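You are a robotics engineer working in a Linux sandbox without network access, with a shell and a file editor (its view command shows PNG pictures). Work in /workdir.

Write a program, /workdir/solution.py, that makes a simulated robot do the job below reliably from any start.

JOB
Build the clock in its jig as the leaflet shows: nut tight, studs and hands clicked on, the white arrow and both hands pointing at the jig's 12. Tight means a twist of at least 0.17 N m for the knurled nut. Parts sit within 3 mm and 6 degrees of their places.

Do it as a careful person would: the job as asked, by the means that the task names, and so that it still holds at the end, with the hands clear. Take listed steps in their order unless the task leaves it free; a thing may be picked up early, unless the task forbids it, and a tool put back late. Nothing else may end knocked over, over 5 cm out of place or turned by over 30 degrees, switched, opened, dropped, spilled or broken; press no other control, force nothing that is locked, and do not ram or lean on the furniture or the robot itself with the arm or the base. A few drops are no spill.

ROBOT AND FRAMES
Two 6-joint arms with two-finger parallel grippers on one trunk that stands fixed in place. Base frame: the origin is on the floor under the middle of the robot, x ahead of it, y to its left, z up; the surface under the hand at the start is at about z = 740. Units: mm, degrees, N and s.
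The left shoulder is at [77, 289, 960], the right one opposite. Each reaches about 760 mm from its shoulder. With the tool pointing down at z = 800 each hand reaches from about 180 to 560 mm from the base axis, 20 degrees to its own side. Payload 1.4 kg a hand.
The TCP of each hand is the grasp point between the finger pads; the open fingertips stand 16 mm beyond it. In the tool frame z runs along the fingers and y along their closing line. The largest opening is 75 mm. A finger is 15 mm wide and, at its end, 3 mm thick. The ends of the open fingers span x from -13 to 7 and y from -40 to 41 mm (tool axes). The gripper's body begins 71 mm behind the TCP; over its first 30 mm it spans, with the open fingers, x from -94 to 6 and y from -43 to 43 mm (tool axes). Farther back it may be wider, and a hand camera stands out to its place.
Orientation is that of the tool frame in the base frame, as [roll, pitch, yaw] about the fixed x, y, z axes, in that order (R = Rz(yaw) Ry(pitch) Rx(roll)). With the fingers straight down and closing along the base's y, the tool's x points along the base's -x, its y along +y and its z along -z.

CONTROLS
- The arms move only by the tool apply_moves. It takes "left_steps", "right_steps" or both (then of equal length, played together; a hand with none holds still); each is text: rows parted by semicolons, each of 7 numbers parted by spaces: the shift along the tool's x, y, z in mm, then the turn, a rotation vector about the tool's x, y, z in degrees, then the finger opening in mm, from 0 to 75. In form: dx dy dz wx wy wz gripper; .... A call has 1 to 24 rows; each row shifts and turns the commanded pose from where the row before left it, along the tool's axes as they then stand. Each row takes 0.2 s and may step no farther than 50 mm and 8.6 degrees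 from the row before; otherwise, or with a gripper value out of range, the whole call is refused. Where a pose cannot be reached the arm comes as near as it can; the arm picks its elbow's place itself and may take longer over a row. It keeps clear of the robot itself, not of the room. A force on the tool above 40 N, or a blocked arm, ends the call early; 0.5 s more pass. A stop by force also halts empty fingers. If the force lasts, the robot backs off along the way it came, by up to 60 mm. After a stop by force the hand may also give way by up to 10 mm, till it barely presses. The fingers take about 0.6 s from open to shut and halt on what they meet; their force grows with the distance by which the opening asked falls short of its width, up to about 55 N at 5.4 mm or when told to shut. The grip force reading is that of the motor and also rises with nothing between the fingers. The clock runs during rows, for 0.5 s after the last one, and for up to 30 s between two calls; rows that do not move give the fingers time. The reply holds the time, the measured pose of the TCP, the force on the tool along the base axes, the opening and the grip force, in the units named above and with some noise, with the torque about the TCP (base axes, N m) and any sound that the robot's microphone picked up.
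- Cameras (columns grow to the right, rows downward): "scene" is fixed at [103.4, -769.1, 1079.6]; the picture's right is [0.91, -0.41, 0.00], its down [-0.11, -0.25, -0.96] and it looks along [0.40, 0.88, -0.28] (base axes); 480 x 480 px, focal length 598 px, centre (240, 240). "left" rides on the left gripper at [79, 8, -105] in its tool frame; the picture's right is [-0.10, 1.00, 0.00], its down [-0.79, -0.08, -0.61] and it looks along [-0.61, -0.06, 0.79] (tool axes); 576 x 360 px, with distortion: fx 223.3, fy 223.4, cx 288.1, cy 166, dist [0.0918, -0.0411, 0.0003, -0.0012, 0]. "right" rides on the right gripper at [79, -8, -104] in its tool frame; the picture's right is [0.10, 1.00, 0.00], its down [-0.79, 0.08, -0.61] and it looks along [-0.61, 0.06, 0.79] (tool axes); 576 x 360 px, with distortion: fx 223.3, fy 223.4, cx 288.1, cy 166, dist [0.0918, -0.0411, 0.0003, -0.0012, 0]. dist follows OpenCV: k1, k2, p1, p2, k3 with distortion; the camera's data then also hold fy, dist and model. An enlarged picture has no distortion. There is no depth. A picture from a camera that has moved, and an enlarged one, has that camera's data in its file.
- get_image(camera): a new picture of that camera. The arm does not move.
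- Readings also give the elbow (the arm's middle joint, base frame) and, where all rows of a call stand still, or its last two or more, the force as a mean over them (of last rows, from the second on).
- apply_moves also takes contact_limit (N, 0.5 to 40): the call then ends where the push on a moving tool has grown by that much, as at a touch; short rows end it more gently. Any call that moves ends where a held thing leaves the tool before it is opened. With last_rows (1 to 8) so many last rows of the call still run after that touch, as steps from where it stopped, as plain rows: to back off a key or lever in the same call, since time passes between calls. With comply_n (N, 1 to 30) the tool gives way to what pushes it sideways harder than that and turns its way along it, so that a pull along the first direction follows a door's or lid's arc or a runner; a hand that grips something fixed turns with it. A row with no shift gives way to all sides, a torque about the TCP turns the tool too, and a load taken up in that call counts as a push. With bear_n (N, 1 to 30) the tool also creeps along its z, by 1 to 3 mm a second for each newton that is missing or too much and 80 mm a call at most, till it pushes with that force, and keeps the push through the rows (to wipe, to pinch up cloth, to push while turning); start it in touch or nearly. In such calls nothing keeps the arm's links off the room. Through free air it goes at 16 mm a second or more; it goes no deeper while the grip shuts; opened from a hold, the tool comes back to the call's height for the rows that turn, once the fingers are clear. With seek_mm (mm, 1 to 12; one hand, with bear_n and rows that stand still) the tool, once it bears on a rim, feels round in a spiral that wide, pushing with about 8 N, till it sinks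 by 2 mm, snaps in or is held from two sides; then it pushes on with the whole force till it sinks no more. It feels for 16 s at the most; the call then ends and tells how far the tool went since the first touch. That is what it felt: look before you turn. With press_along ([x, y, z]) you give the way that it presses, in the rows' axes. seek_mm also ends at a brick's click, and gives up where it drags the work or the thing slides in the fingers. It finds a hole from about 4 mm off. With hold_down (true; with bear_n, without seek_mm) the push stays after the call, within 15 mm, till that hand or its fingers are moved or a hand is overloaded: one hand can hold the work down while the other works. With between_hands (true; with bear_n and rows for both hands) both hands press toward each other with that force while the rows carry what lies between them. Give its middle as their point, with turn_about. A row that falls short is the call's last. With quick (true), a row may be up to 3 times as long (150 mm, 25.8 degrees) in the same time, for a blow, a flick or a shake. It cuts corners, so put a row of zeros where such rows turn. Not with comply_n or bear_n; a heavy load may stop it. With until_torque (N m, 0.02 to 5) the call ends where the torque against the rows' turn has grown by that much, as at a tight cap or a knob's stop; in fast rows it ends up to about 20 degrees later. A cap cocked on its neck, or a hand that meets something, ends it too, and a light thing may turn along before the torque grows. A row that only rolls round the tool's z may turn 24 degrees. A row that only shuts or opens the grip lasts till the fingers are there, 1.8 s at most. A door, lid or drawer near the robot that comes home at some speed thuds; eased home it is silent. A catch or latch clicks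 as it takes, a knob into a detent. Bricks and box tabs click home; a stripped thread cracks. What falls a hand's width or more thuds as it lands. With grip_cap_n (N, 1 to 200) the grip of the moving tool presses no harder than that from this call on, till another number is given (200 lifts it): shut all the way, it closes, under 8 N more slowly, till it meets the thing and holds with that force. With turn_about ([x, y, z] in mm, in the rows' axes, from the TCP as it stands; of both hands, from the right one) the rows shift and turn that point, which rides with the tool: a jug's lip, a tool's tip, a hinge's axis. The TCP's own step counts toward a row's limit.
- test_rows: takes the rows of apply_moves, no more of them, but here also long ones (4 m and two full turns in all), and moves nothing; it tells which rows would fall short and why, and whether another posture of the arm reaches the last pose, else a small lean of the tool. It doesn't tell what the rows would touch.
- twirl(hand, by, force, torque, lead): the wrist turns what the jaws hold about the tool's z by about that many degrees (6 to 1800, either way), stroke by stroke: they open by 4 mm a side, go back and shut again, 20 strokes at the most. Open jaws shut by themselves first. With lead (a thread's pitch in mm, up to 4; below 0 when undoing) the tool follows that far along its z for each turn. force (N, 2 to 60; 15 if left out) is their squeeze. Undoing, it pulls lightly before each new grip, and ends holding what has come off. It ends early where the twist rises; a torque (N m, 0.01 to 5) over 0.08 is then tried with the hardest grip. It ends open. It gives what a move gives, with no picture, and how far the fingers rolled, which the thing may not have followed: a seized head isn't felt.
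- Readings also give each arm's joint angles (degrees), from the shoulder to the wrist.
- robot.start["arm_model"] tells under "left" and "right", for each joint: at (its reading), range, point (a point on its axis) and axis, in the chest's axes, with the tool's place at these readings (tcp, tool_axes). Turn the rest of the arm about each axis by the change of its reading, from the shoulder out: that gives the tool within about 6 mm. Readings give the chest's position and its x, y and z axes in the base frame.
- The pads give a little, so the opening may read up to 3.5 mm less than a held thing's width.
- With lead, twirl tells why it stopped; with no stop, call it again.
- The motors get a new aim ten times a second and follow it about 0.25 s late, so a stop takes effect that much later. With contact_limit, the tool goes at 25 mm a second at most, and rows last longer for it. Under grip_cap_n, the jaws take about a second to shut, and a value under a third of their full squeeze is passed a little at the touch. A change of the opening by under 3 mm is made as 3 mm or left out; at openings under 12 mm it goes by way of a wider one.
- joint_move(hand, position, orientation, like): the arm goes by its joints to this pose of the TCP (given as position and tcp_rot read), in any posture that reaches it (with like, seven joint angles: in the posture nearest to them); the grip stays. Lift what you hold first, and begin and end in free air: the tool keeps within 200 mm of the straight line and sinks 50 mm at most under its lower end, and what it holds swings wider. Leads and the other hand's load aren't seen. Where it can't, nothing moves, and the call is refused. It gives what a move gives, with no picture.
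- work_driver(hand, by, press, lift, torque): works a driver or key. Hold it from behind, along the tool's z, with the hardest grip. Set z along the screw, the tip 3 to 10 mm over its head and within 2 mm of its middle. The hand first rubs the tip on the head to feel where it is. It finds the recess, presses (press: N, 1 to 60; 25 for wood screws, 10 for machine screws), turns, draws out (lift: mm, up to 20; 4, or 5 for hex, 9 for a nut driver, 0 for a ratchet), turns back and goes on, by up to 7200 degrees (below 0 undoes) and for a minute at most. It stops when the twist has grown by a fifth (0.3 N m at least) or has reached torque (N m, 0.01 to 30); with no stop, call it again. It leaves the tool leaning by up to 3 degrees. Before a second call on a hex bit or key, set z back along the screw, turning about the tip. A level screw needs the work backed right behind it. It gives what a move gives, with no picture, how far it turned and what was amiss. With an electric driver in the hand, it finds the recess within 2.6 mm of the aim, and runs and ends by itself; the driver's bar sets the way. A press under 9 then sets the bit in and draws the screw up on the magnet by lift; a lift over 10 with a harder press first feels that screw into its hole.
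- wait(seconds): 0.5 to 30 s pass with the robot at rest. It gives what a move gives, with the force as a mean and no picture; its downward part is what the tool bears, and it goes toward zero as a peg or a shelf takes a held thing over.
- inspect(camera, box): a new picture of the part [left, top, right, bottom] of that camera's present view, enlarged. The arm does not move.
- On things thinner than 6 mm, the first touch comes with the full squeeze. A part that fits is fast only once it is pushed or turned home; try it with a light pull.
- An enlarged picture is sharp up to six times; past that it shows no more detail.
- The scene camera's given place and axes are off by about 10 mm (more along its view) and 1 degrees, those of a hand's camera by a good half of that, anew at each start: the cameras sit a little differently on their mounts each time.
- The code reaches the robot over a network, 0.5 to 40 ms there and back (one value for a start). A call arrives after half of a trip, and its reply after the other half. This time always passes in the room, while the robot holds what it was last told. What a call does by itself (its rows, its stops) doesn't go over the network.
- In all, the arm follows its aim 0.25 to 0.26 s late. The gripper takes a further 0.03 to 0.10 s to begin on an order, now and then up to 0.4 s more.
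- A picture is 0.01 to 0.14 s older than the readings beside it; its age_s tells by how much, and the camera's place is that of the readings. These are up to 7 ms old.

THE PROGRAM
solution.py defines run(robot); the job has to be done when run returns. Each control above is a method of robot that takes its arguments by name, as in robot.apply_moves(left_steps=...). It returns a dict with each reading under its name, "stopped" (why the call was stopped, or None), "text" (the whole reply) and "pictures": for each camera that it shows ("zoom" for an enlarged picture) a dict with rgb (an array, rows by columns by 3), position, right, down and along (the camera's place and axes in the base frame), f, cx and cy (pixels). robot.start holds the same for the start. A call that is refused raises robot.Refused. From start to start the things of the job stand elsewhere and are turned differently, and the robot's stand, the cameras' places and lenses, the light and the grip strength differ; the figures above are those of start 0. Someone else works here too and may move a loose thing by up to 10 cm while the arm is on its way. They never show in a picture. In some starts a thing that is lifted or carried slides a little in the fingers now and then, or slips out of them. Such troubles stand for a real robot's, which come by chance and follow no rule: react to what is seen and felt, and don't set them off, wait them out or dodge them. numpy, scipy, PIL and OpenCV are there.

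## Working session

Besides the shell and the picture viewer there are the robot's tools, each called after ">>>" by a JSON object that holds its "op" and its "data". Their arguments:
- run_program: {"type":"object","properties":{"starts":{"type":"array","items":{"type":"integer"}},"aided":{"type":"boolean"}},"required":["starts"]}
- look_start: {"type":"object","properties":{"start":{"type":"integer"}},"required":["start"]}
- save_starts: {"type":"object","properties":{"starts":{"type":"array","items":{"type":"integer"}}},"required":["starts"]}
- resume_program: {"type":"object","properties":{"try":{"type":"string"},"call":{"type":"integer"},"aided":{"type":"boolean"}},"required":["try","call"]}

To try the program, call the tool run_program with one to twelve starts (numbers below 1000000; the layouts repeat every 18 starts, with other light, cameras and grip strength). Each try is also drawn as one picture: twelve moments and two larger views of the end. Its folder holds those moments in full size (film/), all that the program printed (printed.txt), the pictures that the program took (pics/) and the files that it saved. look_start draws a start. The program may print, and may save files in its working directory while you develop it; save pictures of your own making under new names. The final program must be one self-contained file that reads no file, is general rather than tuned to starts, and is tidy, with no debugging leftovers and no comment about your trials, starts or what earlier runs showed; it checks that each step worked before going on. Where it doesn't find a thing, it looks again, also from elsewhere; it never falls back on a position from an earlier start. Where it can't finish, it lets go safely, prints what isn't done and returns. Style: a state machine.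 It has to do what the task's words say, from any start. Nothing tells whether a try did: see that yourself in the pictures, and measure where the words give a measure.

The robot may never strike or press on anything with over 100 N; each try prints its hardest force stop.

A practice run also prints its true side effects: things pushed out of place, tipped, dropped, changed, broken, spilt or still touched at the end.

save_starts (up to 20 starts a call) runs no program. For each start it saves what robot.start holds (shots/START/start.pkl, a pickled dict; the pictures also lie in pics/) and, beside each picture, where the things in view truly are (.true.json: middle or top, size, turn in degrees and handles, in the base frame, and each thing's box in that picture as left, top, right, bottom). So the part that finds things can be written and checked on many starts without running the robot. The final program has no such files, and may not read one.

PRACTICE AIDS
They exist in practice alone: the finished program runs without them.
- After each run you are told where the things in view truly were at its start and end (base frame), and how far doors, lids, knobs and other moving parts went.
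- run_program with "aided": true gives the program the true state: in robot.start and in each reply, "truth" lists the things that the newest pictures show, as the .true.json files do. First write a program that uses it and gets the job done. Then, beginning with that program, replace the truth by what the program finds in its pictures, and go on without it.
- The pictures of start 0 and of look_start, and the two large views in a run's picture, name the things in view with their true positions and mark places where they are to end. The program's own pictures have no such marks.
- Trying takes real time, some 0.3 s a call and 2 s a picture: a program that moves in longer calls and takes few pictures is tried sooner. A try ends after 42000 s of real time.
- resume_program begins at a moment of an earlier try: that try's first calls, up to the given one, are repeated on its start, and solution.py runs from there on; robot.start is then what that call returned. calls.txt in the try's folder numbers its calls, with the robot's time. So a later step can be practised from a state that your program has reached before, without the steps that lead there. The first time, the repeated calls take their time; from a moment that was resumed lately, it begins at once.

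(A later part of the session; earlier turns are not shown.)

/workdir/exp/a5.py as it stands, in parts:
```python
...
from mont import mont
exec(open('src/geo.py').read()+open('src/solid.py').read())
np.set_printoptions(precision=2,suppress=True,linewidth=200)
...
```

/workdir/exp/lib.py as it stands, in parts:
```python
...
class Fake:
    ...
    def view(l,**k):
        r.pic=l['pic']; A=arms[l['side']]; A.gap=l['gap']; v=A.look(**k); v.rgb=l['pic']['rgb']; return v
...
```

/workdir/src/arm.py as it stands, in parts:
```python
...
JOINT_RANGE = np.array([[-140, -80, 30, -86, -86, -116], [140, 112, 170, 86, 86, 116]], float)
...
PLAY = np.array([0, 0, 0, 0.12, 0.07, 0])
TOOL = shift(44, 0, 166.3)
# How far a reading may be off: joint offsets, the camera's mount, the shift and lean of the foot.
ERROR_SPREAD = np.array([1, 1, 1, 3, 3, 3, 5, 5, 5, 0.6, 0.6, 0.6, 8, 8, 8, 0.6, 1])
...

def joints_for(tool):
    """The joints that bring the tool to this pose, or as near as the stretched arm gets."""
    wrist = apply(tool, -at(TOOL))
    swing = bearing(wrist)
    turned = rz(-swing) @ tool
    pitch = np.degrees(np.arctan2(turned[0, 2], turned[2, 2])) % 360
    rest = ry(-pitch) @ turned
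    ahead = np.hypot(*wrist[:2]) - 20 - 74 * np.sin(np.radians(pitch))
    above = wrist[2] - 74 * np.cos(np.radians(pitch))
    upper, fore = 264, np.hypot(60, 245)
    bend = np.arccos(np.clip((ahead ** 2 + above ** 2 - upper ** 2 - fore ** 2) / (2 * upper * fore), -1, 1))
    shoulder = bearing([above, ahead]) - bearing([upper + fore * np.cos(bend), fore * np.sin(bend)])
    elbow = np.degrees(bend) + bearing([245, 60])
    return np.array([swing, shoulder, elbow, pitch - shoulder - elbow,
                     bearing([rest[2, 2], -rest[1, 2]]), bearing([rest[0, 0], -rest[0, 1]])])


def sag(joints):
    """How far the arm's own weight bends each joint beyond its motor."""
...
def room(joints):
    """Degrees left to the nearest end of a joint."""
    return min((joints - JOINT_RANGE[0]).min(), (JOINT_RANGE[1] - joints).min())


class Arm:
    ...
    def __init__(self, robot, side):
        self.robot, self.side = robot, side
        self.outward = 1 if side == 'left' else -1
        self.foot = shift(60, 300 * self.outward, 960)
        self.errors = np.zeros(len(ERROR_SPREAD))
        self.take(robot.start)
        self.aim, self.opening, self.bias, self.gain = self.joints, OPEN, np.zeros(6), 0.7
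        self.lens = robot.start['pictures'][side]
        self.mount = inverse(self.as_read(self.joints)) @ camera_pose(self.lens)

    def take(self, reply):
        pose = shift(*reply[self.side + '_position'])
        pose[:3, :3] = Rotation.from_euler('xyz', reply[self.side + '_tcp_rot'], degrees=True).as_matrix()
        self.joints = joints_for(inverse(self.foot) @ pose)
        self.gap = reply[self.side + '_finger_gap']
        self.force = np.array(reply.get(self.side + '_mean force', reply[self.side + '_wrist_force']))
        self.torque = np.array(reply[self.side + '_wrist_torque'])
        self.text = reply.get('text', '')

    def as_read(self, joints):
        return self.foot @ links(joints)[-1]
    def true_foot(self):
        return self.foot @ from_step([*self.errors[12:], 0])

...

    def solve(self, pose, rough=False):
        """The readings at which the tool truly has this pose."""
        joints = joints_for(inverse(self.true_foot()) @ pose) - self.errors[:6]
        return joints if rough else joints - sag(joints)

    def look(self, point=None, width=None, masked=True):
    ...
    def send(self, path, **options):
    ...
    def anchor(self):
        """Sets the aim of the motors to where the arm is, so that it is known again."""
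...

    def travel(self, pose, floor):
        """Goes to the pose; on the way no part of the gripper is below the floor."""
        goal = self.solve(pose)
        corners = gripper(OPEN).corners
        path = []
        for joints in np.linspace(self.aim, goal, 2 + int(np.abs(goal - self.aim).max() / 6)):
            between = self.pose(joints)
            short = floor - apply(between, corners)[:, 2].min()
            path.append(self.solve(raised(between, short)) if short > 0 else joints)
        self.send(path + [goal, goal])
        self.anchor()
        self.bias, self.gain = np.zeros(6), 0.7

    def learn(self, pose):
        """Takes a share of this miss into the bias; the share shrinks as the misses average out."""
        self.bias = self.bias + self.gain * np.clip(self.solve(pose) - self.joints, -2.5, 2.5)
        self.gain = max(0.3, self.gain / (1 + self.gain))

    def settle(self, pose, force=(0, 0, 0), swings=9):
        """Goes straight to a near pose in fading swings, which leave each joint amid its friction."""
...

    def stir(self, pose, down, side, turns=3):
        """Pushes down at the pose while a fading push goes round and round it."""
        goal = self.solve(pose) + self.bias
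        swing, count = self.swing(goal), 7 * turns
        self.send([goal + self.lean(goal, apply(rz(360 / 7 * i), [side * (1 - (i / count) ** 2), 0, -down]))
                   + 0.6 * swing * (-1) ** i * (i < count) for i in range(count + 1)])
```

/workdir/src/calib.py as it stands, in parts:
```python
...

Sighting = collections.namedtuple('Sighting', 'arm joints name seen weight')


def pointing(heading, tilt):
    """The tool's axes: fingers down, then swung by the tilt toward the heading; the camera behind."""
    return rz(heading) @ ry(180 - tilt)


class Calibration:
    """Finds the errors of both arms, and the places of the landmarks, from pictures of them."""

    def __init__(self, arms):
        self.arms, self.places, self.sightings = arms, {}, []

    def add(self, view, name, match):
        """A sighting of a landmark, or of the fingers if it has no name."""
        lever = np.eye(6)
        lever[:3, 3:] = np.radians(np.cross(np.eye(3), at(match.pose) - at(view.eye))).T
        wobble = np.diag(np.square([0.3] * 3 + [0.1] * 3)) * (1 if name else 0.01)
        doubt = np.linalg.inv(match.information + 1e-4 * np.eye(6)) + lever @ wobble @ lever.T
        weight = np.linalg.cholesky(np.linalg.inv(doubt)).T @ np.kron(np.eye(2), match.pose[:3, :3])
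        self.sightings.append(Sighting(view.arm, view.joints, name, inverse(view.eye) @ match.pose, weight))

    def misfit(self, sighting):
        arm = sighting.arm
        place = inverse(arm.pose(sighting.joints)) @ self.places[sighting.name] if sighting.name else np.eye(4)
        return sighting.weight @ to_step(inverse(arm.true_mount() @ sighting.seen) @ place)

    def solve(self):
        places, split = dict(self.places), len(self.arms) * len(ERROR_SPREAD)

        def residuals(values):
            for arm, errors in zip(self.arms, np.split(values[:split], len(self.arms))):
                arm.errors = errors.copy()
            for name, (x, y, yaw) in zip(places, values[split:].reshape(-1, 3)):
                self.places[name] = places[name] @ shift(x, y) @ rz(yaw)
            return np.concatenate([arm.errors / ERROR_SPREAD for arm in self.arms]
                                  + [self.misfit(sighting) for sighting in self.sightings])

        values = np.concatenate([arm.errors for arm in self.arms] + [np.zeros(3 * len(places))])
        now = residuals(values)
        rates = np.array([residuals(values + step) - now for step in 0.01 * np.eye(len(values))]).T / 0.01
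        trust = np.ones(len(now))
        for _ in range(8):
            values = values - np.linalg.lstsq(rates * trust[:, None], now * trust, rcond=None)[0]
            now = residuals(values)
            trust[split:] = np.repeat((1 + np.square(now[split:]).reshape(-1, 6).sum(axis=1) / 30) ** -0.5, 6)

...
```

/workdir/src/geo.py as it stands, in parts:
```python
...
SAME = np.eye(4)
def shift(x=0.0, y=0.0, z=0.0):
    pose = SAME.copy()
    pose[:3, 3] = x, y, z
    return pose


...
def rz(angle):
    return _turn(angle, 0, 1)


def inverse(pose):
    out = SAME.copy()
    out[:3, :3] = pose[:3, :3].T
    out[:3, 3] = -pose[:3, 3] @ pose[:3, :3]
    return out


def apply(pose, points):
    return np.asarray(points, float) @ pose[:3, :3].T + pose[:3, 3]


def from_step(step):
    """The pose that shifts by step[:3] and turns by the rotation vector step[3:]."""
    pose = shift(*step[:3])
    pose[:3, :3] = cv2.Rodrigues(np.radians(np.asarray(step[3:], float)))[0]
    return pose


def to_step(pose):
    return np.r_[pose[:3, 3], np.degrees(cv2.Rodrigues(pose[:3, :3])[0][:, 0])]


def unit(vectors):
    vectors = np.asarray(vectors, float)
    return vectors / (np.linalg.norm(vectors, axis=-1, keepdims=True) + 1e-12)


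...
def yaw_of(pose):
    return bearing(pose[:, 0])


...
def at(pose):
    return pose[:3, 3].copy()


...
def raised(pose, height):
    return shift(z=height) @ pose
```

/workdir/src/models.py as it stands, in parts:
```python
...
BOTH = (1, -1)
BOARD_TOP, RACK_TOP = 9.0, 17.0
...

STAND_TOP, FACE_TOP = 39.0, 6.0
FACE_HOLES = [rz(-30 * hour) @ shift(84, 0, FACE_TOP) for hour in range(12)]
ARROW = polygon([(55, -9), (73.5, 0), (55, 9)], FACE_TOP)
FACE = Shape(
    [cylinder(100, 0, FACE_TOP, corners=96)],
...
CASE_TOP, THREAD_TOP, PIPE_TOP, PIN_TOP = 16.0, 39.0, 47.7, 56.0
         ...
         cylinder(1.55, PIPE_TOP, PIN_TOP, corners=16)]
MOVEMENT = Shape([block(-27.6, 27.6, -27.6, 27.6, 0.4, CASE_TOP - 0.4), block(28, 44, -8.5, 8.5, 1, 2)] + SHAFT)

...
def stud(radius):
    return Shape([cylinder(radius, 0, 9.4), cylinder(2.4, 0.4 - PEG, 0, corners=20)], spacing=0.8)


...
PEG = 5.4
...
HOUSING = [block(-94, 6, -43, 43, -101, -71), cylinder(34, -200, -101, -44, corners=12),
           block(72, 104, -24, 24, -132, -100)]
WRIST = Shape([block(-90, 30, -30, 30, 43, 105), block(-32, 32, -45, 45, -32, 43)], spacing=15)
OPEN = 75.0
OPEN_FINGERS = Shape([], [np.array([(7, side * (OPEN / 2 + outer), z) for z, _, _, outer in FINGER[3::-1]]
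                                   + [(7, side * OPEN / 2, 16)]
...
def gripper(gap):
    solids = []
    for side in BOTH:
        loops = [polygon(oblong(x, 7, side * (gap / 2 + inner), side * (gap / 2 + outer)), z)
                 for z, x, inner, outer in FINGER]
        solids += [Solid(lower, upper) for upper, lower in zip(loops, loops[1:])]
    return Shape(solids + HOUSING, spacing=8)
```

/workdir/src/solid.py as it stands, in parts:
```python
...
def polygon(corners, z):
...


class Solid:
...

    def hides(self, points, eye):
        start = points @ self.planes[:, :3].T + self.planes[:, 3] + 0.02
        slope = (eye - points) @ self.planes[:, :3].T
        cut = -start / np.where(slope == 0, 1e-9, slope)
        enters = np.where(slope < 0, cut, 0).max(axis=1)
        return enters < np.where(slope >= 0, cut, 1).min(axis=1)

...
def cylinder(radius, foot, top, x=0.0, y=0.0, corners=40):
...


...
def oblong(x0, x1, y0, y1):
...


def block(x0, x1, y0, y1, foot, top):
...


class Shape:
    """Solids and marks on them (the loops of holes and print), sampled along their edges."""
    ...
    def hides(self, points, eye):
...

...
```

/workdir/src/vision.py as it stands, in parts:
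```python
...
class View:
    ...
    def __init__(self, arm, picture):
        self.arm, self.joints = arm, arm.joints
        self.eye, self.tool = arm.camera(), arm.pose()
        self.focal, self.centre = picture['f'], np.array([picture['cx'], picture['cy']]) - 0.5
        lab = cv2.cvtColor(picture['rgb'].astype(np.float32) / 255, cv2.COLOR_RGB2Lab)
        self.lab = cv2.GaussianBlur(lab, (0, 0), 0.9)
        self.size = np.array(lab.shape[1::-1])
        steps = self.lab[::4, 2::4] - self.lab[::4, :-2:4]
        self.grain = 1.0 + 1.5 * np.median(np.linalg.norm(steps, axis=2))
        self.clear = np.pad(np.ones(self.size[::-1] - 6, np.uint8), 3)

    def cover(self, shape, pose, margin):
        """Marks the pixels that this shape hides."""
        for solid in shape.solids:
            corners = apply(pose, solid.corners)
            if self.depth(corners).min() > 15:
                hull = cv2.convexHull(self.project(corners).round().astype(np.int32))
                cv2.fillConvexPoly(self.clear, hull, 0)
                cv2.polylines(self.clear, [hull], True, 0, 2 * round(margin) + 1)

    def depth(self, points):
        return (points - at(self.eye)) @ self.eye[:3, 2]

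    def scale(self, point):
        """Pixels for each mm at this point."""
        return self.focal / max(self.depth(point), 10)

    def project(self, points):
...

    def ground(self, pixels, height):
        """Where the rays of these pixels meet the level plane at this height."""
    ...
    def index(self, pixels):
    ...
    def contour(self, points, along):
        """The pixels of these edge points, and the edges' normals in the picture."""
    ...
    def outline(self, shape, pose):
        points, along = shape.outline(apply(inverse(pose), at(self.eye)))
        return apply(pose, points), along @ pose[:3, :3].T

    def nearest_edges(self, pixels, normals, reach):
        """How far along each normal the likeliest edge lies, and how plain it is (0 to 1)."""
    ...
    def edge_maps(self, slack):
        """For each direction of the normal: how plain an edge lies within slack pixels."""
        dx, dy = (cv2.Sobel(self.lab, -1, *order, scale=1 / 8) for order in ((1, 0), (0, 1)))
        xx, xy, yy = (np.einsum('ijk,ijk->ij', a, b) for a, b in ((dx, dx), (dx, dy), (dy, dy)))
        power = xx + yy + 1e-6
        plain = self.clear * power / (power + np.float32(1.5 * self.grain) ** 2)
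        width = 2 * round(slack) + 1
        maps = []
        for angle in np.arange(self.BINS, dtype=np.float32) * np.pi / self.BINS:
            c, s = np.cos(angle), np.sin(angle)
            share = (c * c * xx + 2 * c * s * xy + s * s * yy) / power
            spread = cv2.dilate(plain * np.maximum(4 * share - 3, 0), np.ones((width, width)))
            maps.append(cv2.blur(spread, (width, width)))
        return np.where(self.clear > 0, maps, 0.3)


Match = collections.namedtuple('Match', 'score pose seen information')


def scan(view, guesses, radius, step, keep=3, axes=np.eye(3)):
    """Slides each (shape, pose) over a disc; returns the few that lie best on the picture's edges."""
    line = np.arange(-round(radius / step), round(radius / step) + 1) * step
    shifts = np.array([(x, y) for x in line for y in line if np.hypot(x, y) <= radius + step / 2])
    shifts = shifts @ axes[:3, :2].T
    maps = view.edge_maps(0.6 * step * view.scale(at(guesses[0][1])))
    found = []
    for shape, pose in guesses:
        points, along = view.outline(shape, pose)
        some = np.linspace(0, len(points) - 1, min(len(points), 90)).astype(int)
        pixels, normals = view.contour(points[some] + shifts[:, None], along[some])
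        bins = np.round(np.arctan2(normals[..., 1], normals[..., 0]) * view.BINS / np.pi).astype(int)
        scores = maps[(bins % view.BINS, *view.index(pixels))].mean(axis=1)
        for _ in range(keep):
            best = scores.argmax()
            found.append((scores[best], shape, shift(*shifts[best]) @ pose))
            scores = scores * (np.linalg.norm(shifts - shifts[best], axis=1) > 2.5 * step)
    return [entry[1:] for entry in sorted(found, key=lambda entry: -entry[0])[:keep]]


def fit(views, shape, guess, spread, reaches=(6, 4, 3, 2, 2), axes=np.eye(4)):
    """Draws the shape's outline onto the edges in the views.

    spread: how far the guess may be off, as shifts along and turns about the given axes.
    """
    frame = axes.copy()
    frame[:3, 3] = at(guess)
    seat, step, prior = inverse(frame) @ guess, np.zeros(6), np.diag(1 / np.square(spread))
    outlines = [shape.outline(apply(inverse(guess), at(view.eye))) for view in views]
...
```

View /workdir/view/a.png

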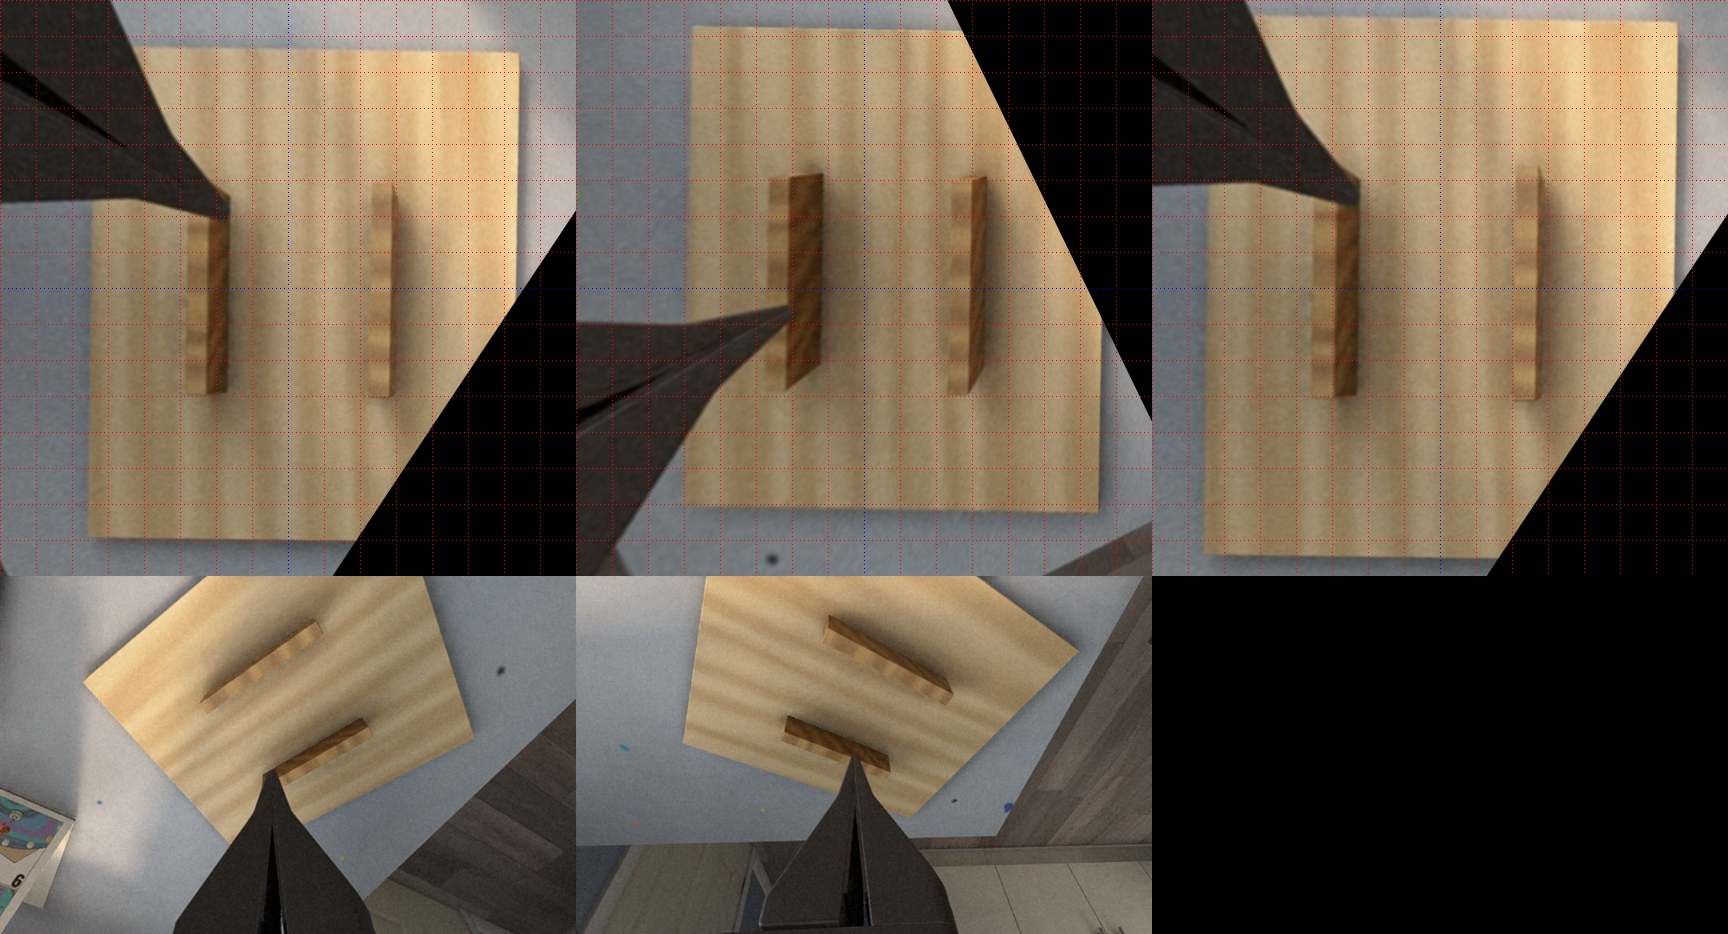

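```bash
cd /workdir; mkdir -p old && cp -r src old/src_040
python3 - <<'E'
import re
def sub(f,a,b,n=1):
    s=open(f).read(); assert s.count(a)>=1,(f,a); open(f,'w').write(s.replace(a,b) if n==0 else s.replace(a,b,n))
# models
sub('src/models.py','''STAND_TOP, FACE_TOP = 39.0, 6.0
''','''STAND_TOP, FACE_TOP = 39.0, 6.0
STAND = Shape([block(-150, 150, -130, 130, 0, BOARD_TOP)]
              + [block(-60, 60, 44 * b, 56 * b, BOARD_TOP, STAND_TOP) for b in BOTH], spacing=6)
''')
sub('src/models.py','''MOVEMENT = Shape(''','''LETTERING = polygon(oblong(-21, -13, -21, 21), CASE_TOP)
MOVEMENT = Shape(''')
sub('src/models.py','''    return Shape([cylinder(radius, 0, 9.4), cylinder(2.4, 0.4 - PEG, 0, corners=20)], spacing=0.8)''',
'''    return Shape([cylinder(radius, 0, 9.4), cylinder(2.4, 0.4 - PEG, 0, corners=20)], spacing=0.8)''')
sub('src/models.py','block(72, 104, -24, 24, -132, -100)','block(72, 110, -26, 26, -132, -98)')
sub('src/models.py','''OPEN = 75.0
''','''TIP = np.array([(7, 0, 16), (-4, 0, 16)], float)
OPEN = 75.0
''')
# vision
sub('src/solid.py','''    def hides(self, points, eye):
        start = points @ self.planes[:, :3].T + self.planes[:, 3] + 0.02''','''    def hides(self, points, eye, skin=0.02):
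        start = points @ self.planes[:, :3].T + self.planes[:, 3] + skin''')
sub('src/vision.py','''        self.clear = np.pad(np.ones(self.size[::-1] - 6, np.uint8), 3)
''','''        self.clear = np.pad(np.ones(self.size[::-1] - 6, np.uint8), 3)
        self.screens = []       # solids, each with its pose, that may stand in front of what is sought
''')
sub('src/vision.py','''            if self.depth(corners).min() > 15:
                hull = cv2.convexHull(self.project(corners).round().astype(np.int32))
                cv2.fillConvexPoly(self.clear, hull, 0)
                cv2.polylines(self.clear, [hull], True, 0, 2 * round(margin) + 1)
''','''            if self.depth(corners).min() > 15:
                cv2.fillConvexPoly(self.clear, self.hull(corners), 0)
                cv2.polylines(self.clear, [self.hull(corners)], True, 0, 2 * round(margin) + 1)

    def hull(self, points):
        return cv2.convexHull(self.project(points).round().astype(np.int32))

    def tint(self, points):
        """The middling colour between these points."""
        inside = cv2.fillConvexPoly(np.zeros_like(self.clear), self.hull(points), 1) & self.clear
        return np.median(self.lab[inside > 0], axis=0) if inside.any() else np.zeros(3)
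''')
sub('src/vision.py','''        return apply(pose, points), along @ pose[:3, :3].T
''','''        points, along = apply(pose, points), along @ pose[:3, :3].T
        for solid, place in self.screens:
            shows = ~solid.hides(apply(inverse(place), points), apply(inverse(place), at(self.eye)), 0.6)
            points, along = points[shows], along[shows]
        return points, along
''')
sub('src/vision.py','''        return np.where(self.clear > 0, maps, 0.3)
''','''        return np.where(self.clear > 0, maps, 0.3)

    def blobs(self, colour, radius):
        """The pixels of spots of about this radius that are nearer to the colour than their ground."""
        shrink = 6 / radius
        like = -np.linalg.norm((self.lab - np.float32(colour)) * np.float32([0.8, 1.3, 1.3]), axis=2)
        like = cv2.resize(like, None, fx=shrink, fy=shrink, interpolation=cv2.INTER_AREA)
        odd = cv2.morphologyEx(like, cv2.MORPH_TOPHAT, cv2.getStructuringElement(cv2.MORPH_ELLIPSE, (19, 19)))
        odd = cv2.GaussianBlur(cv2.morphologyEx(odd, cv2.MORPH_OPEN, np.ones((3, 3))), (0, 0), 3)
        peaks = (odd >= cv2.dilate(odd, np.ones((9, 9)))) & (odd > 3.5)
        pixels = (np.argwhere(peaks)[np.argsort(-odd[peaks]), ::-1] + 0.5) / shrink
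        return pixels[self.clear[self.index(pixels)] > 0]

    def facing(self, pose, mark, period):
        """Turns the pose by whole periods till the mark lies on white print; also tells how clearly."""
        inside = np.array([mark.mean(axis=0) + (point - mark.mean(axis=0)) * share for share in (0.25, 0.5, 0.75)
                           for a, b in zip(mark, np.roll(mark, 1, axis=0)) for point in np.linspace(a, b, 20)])
        round_it = mark + 5 * unit(mark - mark.mean(axis=0))
        poses = [pose @ rz(yaw) for yaw in range(0, 360, period)]
        contrasts = []
        for turned in poses:
            light = [self.lab[self.index(self.project(apply(turned, spots)))][:, 0] for spots in (inside, round_it)]
            contrasts.append(np.percentile(light[0] * self.shows(apply(turned, inside)), 75) - np.median(light[1]))
        return poses[np.argmax(contrasts)], np.ptp(np.sort(contrasts)[-2:])
''')
sub('src/vision.py','''        points, along = view.outline(shape, pose)
        some''','''        points, along = view.outline(shape, pose)
        if not len(points):
            continue
        some''')
s=open('src/vision.py').read()
s=s[:s.index('def fit(views')]+'''def fit(view, shape, guess, spread, reaches=(10, 7, 5, 3, 2, 2), axes=SAME):
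    """Draws the shape's outline onto the edges in the view.

    spread: how far the guess may be off, as shifts along and turns about the given axes.
    """
    frame = shift(*at(guess) - at(axes)) @ axes
    seat, step, prior = inverse(frame) @ guess, np.zeros(6), np.diag(1 / np.square(spread))
    outline, along = view.outline(shape, guess)
    coarse = max(1, view.scale(at(guess)) / 5)
    information, support = np.zeros((6, 6)), []
    for reach in coarse * np.array(reaches):
        pose = frame @ from_step(step) @ seat
        moved = pose @ inverse(guess)
        shown = view.shows(apply(moved, outline))
        if not shown.any():
            break
        points = apply(moved, outline[shown])
        pixels, normals = view.contour(points, along[shown] @ moved[:3, :3].T)
        offsets, plain = view.nearest_edges(pixels, normals, reach)
        inward = -((pixels - view.centre) * normals).sum(axis=1)
        rates = np.c_[view.focal * normals, inward] @ view.eye[:3, :3].T / view.depth(points)[:, None]
        turns = np.radians(np.cross(points - at(pose), rates))
        rates = np.c_[rates @ frame[:3, :3], turns @ frame[:3, :3]]
        weights = plain / (1 + (2.5 * offsets / reach) ** 2) ** 2 / (reach / coarse) ** 2
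        information = rates.T @ (rates * weights[:, None])
        step += np.linalg.solve(information + prior, rates.T @ (offsets * weights) - prior @ step)
        support = plain * np.exp(-(offsets / (1.5 * coarse)) ** 2)
    return Match(sum(support) / (len(support) + 3), frame @ from_step(step) @ seat,
                 len(support) / max(1, len(outline)), information)


def best_of(matches):
    return max(matches, key=lambda match: match.score * min(1.0, 0.4 + match.seen))


def locate(view, shape, guesses, radius, spread, keep=3, slide=SAME, axes=SAME):
    """The best fit of the shape within that radius of any guess, in the x-y plane of slide."""
    starts = scan(view, shape, guesses, radius, max(0.7, radius / 22, shape.radius / 45), keep, slide)
    return best_of(fit(view, shape, start, spread, axes=axes) for start in starts + guesses[:1])
'''
s=s.replace('''def scan(view, guesses, radius, step, keep=3, axes=np.eye(3)):
    """Slides each (shape, pose) over a disc;''','''def scan(view, shape, guesses, radius, step, keep, slide):
    """Slides each guessed pose over a disc;''').replace('shifts @ axes[:3, :2].T','shifts @ slide[:3, :2].T').replace('at(guesses[0][1])','at(guesses[0])').replace('for shape, pose in guesses:','for pose in guesses:')
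s=s.replace('found.append((scores[best], shape, shift','found.append((scores[best], shift').replace('return [entry[1:] for entry in sorted','return [pose for _, pose in sorted')
open('src/vision.py','w').write(s)

# arm
s=open('src/arm.py').read()
a,b=s.index('def joints_for'),s.index('def sag')
s=s[:a]+'''def joints_for(tools, least_elbow=15):
    """The joints that bring the tool to each of these poses, or as near as the stretched arm gets."""
    x, y, z = np.moveaxis(tools[..., :3, 3] - tools[..., :3, :3] @ at(TOOL), -1, 0)
    swing = np.arctan2(y, x)
    first, second, third = np.moveaxis(tools[..., :3, :3], (-2, -1), (0, 1))
    out, across = np.cos(swing) * first + np.sin(swing) * second, np.cos(swing) * second - np.sin(swing) * first
    pitch = np.arctan2(out[2], third[2]) % (2 * np.pi)
    flange = np.cos(pitch) * out - np.sin(pitch) * third
    ahead, above = np.hypot(x, y) - 20 - 74 * np.sin(pitch), z - 74 * np.cos(pitch)
    upper, fore, crook = 264, np.hypot(60, 245), np.arctan2(60, 245)
    bend = np.arccos(np.clip((ahead ** 2 + above ** 2 - upper ** 2 - fore ** 2) / (2 * upper * fore), -1, 1))
    bend = np.maximum(bend, np.radians(least_elbow) - crook)
    shoulder = np.arctan2(ahead, above) - np.arctan2(fore * np.sin(bend), upper + fore * np.cos(bend))
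    return np.degrees(np.stack([swing, shoulder, bend + crook, pitch - shoulder - bend - crook,
                                -np.arcsin(np.clip(across[2], -1, 1)), np.arctan2(-flange[1], flange[0])], axis=-1))


'''+s[b:]
s=s.replace('return min((joints - JOINT_RANGE[0]).min(), (JOINT_RANGE[1] - joints).min())','return np.minimum(joints - JOINT_RANGE[0], JOINT_RANGE[1] - joints).min(axis=-1)')
s=s.replace('''    def solve(self, pose, rough=False):
        """The readings at which the tool truly has this pose."""
        joints = joints_for(inverse(self.true_foot()) @ pose) - self.errors[:6]
        return joints if rough else joints - sag(joints)
''','''    def solve_roughly(self, poses):
        elbow = JOINT_RANGE[0, 2] + self.errors[2] - 1
        return joints_for(inverse(self.true_foot()) @ poses, elbow) - self.errors[:6]

    def solve(self, pose):
        """The readings at which the tool truly has this pose."""
        joints = self.solve_roughly(pose)
        return joints - sag(joints)
''')
s=s.replace('''        self.errors = np.zeros(len(ERROR_SPREAD))
''','''        self.errors, self.snapped = np.zeros(len(ERROR_SPREAD)), False
''').replace('''        self.text = reply.get('text', '')
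''','''        self.text = reply.get('text', '')
        self.snapped |= 'snap' in self.text
''')
a,b=s.index('    def travel'),s.index('    def learn')
s=s[:a]+'''    def way(self, pose, floor, tuck):
        """A path to the pose that keeps the gripper above the floor and draws the arm in by a share."""
        goal = self.solve(pose)
        path = []
        for share in np.linspace(0, 1, 2 + int(np.abs((goal - self.aim) / STRIDE).max() + 6 * tuck)):
            joints = self.aim + share * (goal - self.aim)
            joints[1:5] += tuck * np.sin(np.pi * share) * (TUCKED - joints[1:5])
            between = self.pose(joints)
            short = floor - apply(between, gripper(OPEN).corners)[:, 2].min()
            path.append(self.solve(raised(between, short)) if short > 0 else joints)
        return path + [goal]

    def travel(self, path):
        self.send(path + path[-1:])
        self.anchor()
        self.bias, self.gain = np.zeros(6), 0.7

    def glide(self, pose, step=10):
        """Goes along a straight line, by that many mm a row."""
        start = self.pose(self.aim - self.bias)
        whole = to_step(inverse(start) @ pose)
        shares = np.linspace(0, 1, 2 + int(np.linalg.norm(whole) / step))[1:]
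        self.send([self.solve(start @ from_step(share * whole)) + self.bias for share in shares])

'''+s[b:]
s=s.replace('''    def stir(self''','''    def reach(self, pose, level=1.0, upright=1.5, tries=4):
        """Settles at the pose till the readings agree with it within these distances."""
        for _ in range(tries):
            self.settle(pose)
            self.learn(pose)
            miss = apply(self.pose(), TIP[0]) - apply(pose, TIP[0])
            if np.hypot(*miss[:2]) < level and abs(miss[2]) < upright:
                break

    def stir(self''')
s=s.replace('''TOOL = shift(44''','''STRIDE = np.array([6, 6, 6, 6, 6, 7.5])                     # degrees in a row, on the way
TUCKED = np.array([12, 92, 70, 0])                          # the middle joints of an arm that is drawn in
TOOL = shift(44''')
open('src/arm.py','w').write(s)

# calibration: landmarks are objects
s=open('src/calib.py').read()
s=s.replace("'arm joints name seen weight'","'arm joints landmark seen weight'").replace('self.arms, self.places, self.sightings = arms, {}, []','self.arms, self.sightings = arms, []')
s=s.replace('def add(self, view, name, match):','def add(self, view, landmark, match):').replace('or of the fingers if it has no name','or else of the fingers').replace('(1 if name else','(1 if landmark else').replace('view.joints, name, inverse(view.eye) @ match.pose, weight))','view.joints, landmark, inverse(view.eye) @ match.pose, weight))\n        self.solve()')
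s=s.replace('self.places[sighting.name] if sighting.name else np.eye(4)','sighting.landmark.pose if sighting.landmark else SAME')
s=s.replace('''        places, split = dict(self.places), len(self.arms) * len(ERROR_SPREAD)
''','''        places = {s.landmark: s.landmark.pose for s in self.sightings if s.landmark}
        split = len(self.arms) * len(ERROR_SPREAD)
''').replace('for name, (x, y, yaw) in zip','for landmark, (x, y, yaw) in zip').replace('self.places[name] = places[name] @','landmark.pose = places[landmark] @')
a,b=s.index('def pointing'),s.index('class Calibration')
p=s[a:b]; s=s[:a]+s[b:]
open('src/calib.py','w').write(s)
s=open('src/geo.py').read()
s+='''

def level(pose, height):
    """The pose set upright at this height."""
    return shift(*at(pose)[:2], height) @ rz(yaw_of(pose))


def lowest(pose, points):
    return apply(pose, points)[:, 2].min()


'''+p.rstrip()+'\n'
open('src/geo.py','w').write(s)
sub('src/arm.py','apply(between, gripper(OPEN).corners)[:, 2].min()','lowest(between, gripper(OPEN).corners)')
E
grep -h "heard" runs/03[78]*/log.txt | head -5; grep -h ">>" runs/*/log.txt | sed 's/^.*>>//' | sed 's/[0-9.]\+/N/g' | cut -c1-170 | sort | uniq -c | sort -rn | head -30; cat exp/e5.py | head -30
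```

```text
 660  1175    >> apply_moves heard: snap
 743  1304    >> apply_moves heard: snap
 814  1436    >> apply_moves heard: snap
 896  1602    >> apply_moves heard: snap
     37  apply_moves left joints allow a turn about the tool's z of: [N, -N]
     20  apply_moves right joints allow a turn about the tool's z of: [N, -N]
      4  apply_moves stopped in row N (left hand): the held thing left the tool; the commanded pose is now the measured one
      4  apply_moves heard: snap
      3  apply_moves stopped in row N (left hand): the torque grew by the amount asked; the commanded pose is now the measured one
      1  joint_move stops so far: N, the hardest at N N
      1  joint_move stops so far: N
      1  apply_moves the left forearm leant on something, up to N N | stops so far: N | stopped in row N (left hand): the arm was blocked; the commanded pose is now the measured 
      1  apply_moves stops so far: N, the hardest at N N | stopped in row N (left hand): the force on the tool passed its limit at N N (the readings are from after the stop); the
      1  apply_moves right hand out of reach, approached as far as the arm can: row N (row N: the arm would meet the robot's body; short by N mm and N degrees)
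      1  apply_moves right hand out of reach, approached as far as the arm can: row N (row N: joint N at its end (N is at the shoulder); short by N mm and N degrees)
      1  apply_moves left hand out of reach, approached as far as the arm can: row N (row N: the arm would meet the robot's body; short by N mm and N degrees)
def run(robot):
    import os
    t0=time.time(); x=np.eye(4)
    for i in range(20000): fk('left',np.ones(6))
    print('cpu',time.time()-t0,os.cpu_count(),os.getcwd())
    A=Arm(robot,'right'); log=[]; rng=np.random.default_rng(1); out=open('tests.txt','w')
    A.goto(ik('right',np.array([330,-200,900.]),tool(0,0)))
    def test(path):
        p,R=fk('right',A.cmd); rows=[]
        for p2,R2 in path:
            rows.append(' '.join('%.3f'%v for v in [*(R.T@(p2-p)),*Rot.from_matrix(R.T@R2).as_rotvec(degrees=True),30])); p,R=np.array(p2,float),R2
        r=robot.test_rows(right_steps=';'.join(rows)); return r['text']
    for y in (-230,-70):
        for h,t in ((0,0),(60,0),(90,0),(120,0),(90,-25),(90,45),(0,-25),(-60,0),(150,20)):
            for x in (240,200,170,150):
                q=ik('right',np.array([x,y,762.]),tool(h,t))
                print(x,y,h,t,q.round(),test([(np.array([280,y,820.]),tool(h,t)),(np.array([x,y,762.]),tool(h,t))]),file=out)
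    pics=[]
    for p,R in (([380,-50,900],tool(150,30)),([400,0,850],tool(150,45)),([300,-50,1000],tool(150,10))):
        q=ik('right',np.array(p,float),R)
        if ok(q):
            A.goto(q); pics.append(robot.inspect(camera='right',box=[0,0,576,360])['pictures']['zoom']); print({k:v for k,v in pics[-1].items() if k!='rgb'})
            break
    amp=np.array([.7,1.2,-.9,1.6,1.4,1.4]); F=np.array([.3,.9,.5,.75,.5,.5])
    for k,(p,R) in enumerate((([430,-330,850.],tool(30,0)),([630,-400,850.],tool(-12,30)))):
        p=np.array(p); q0=ik('right',p,R); A.goto(q0); up=ik('right',p+[0,0,10],R)-q0; sg=np.sign(up)
        for scheme in 'ABCDEF':
            for i in range(16):
                d=rng.normal(0,1,3)*(i>=8); q=ik('right',p+d,R); e=q-sg*F
                rows={'A':[q+sg*(F+1.2),e],'B':[q+sg*(F+1.2),q+sg*(F+1.2),e,e],'C':[q+sg*(F+1.5),q+sg*(F+1.5),e+sg,e+sg*.5,e],
```

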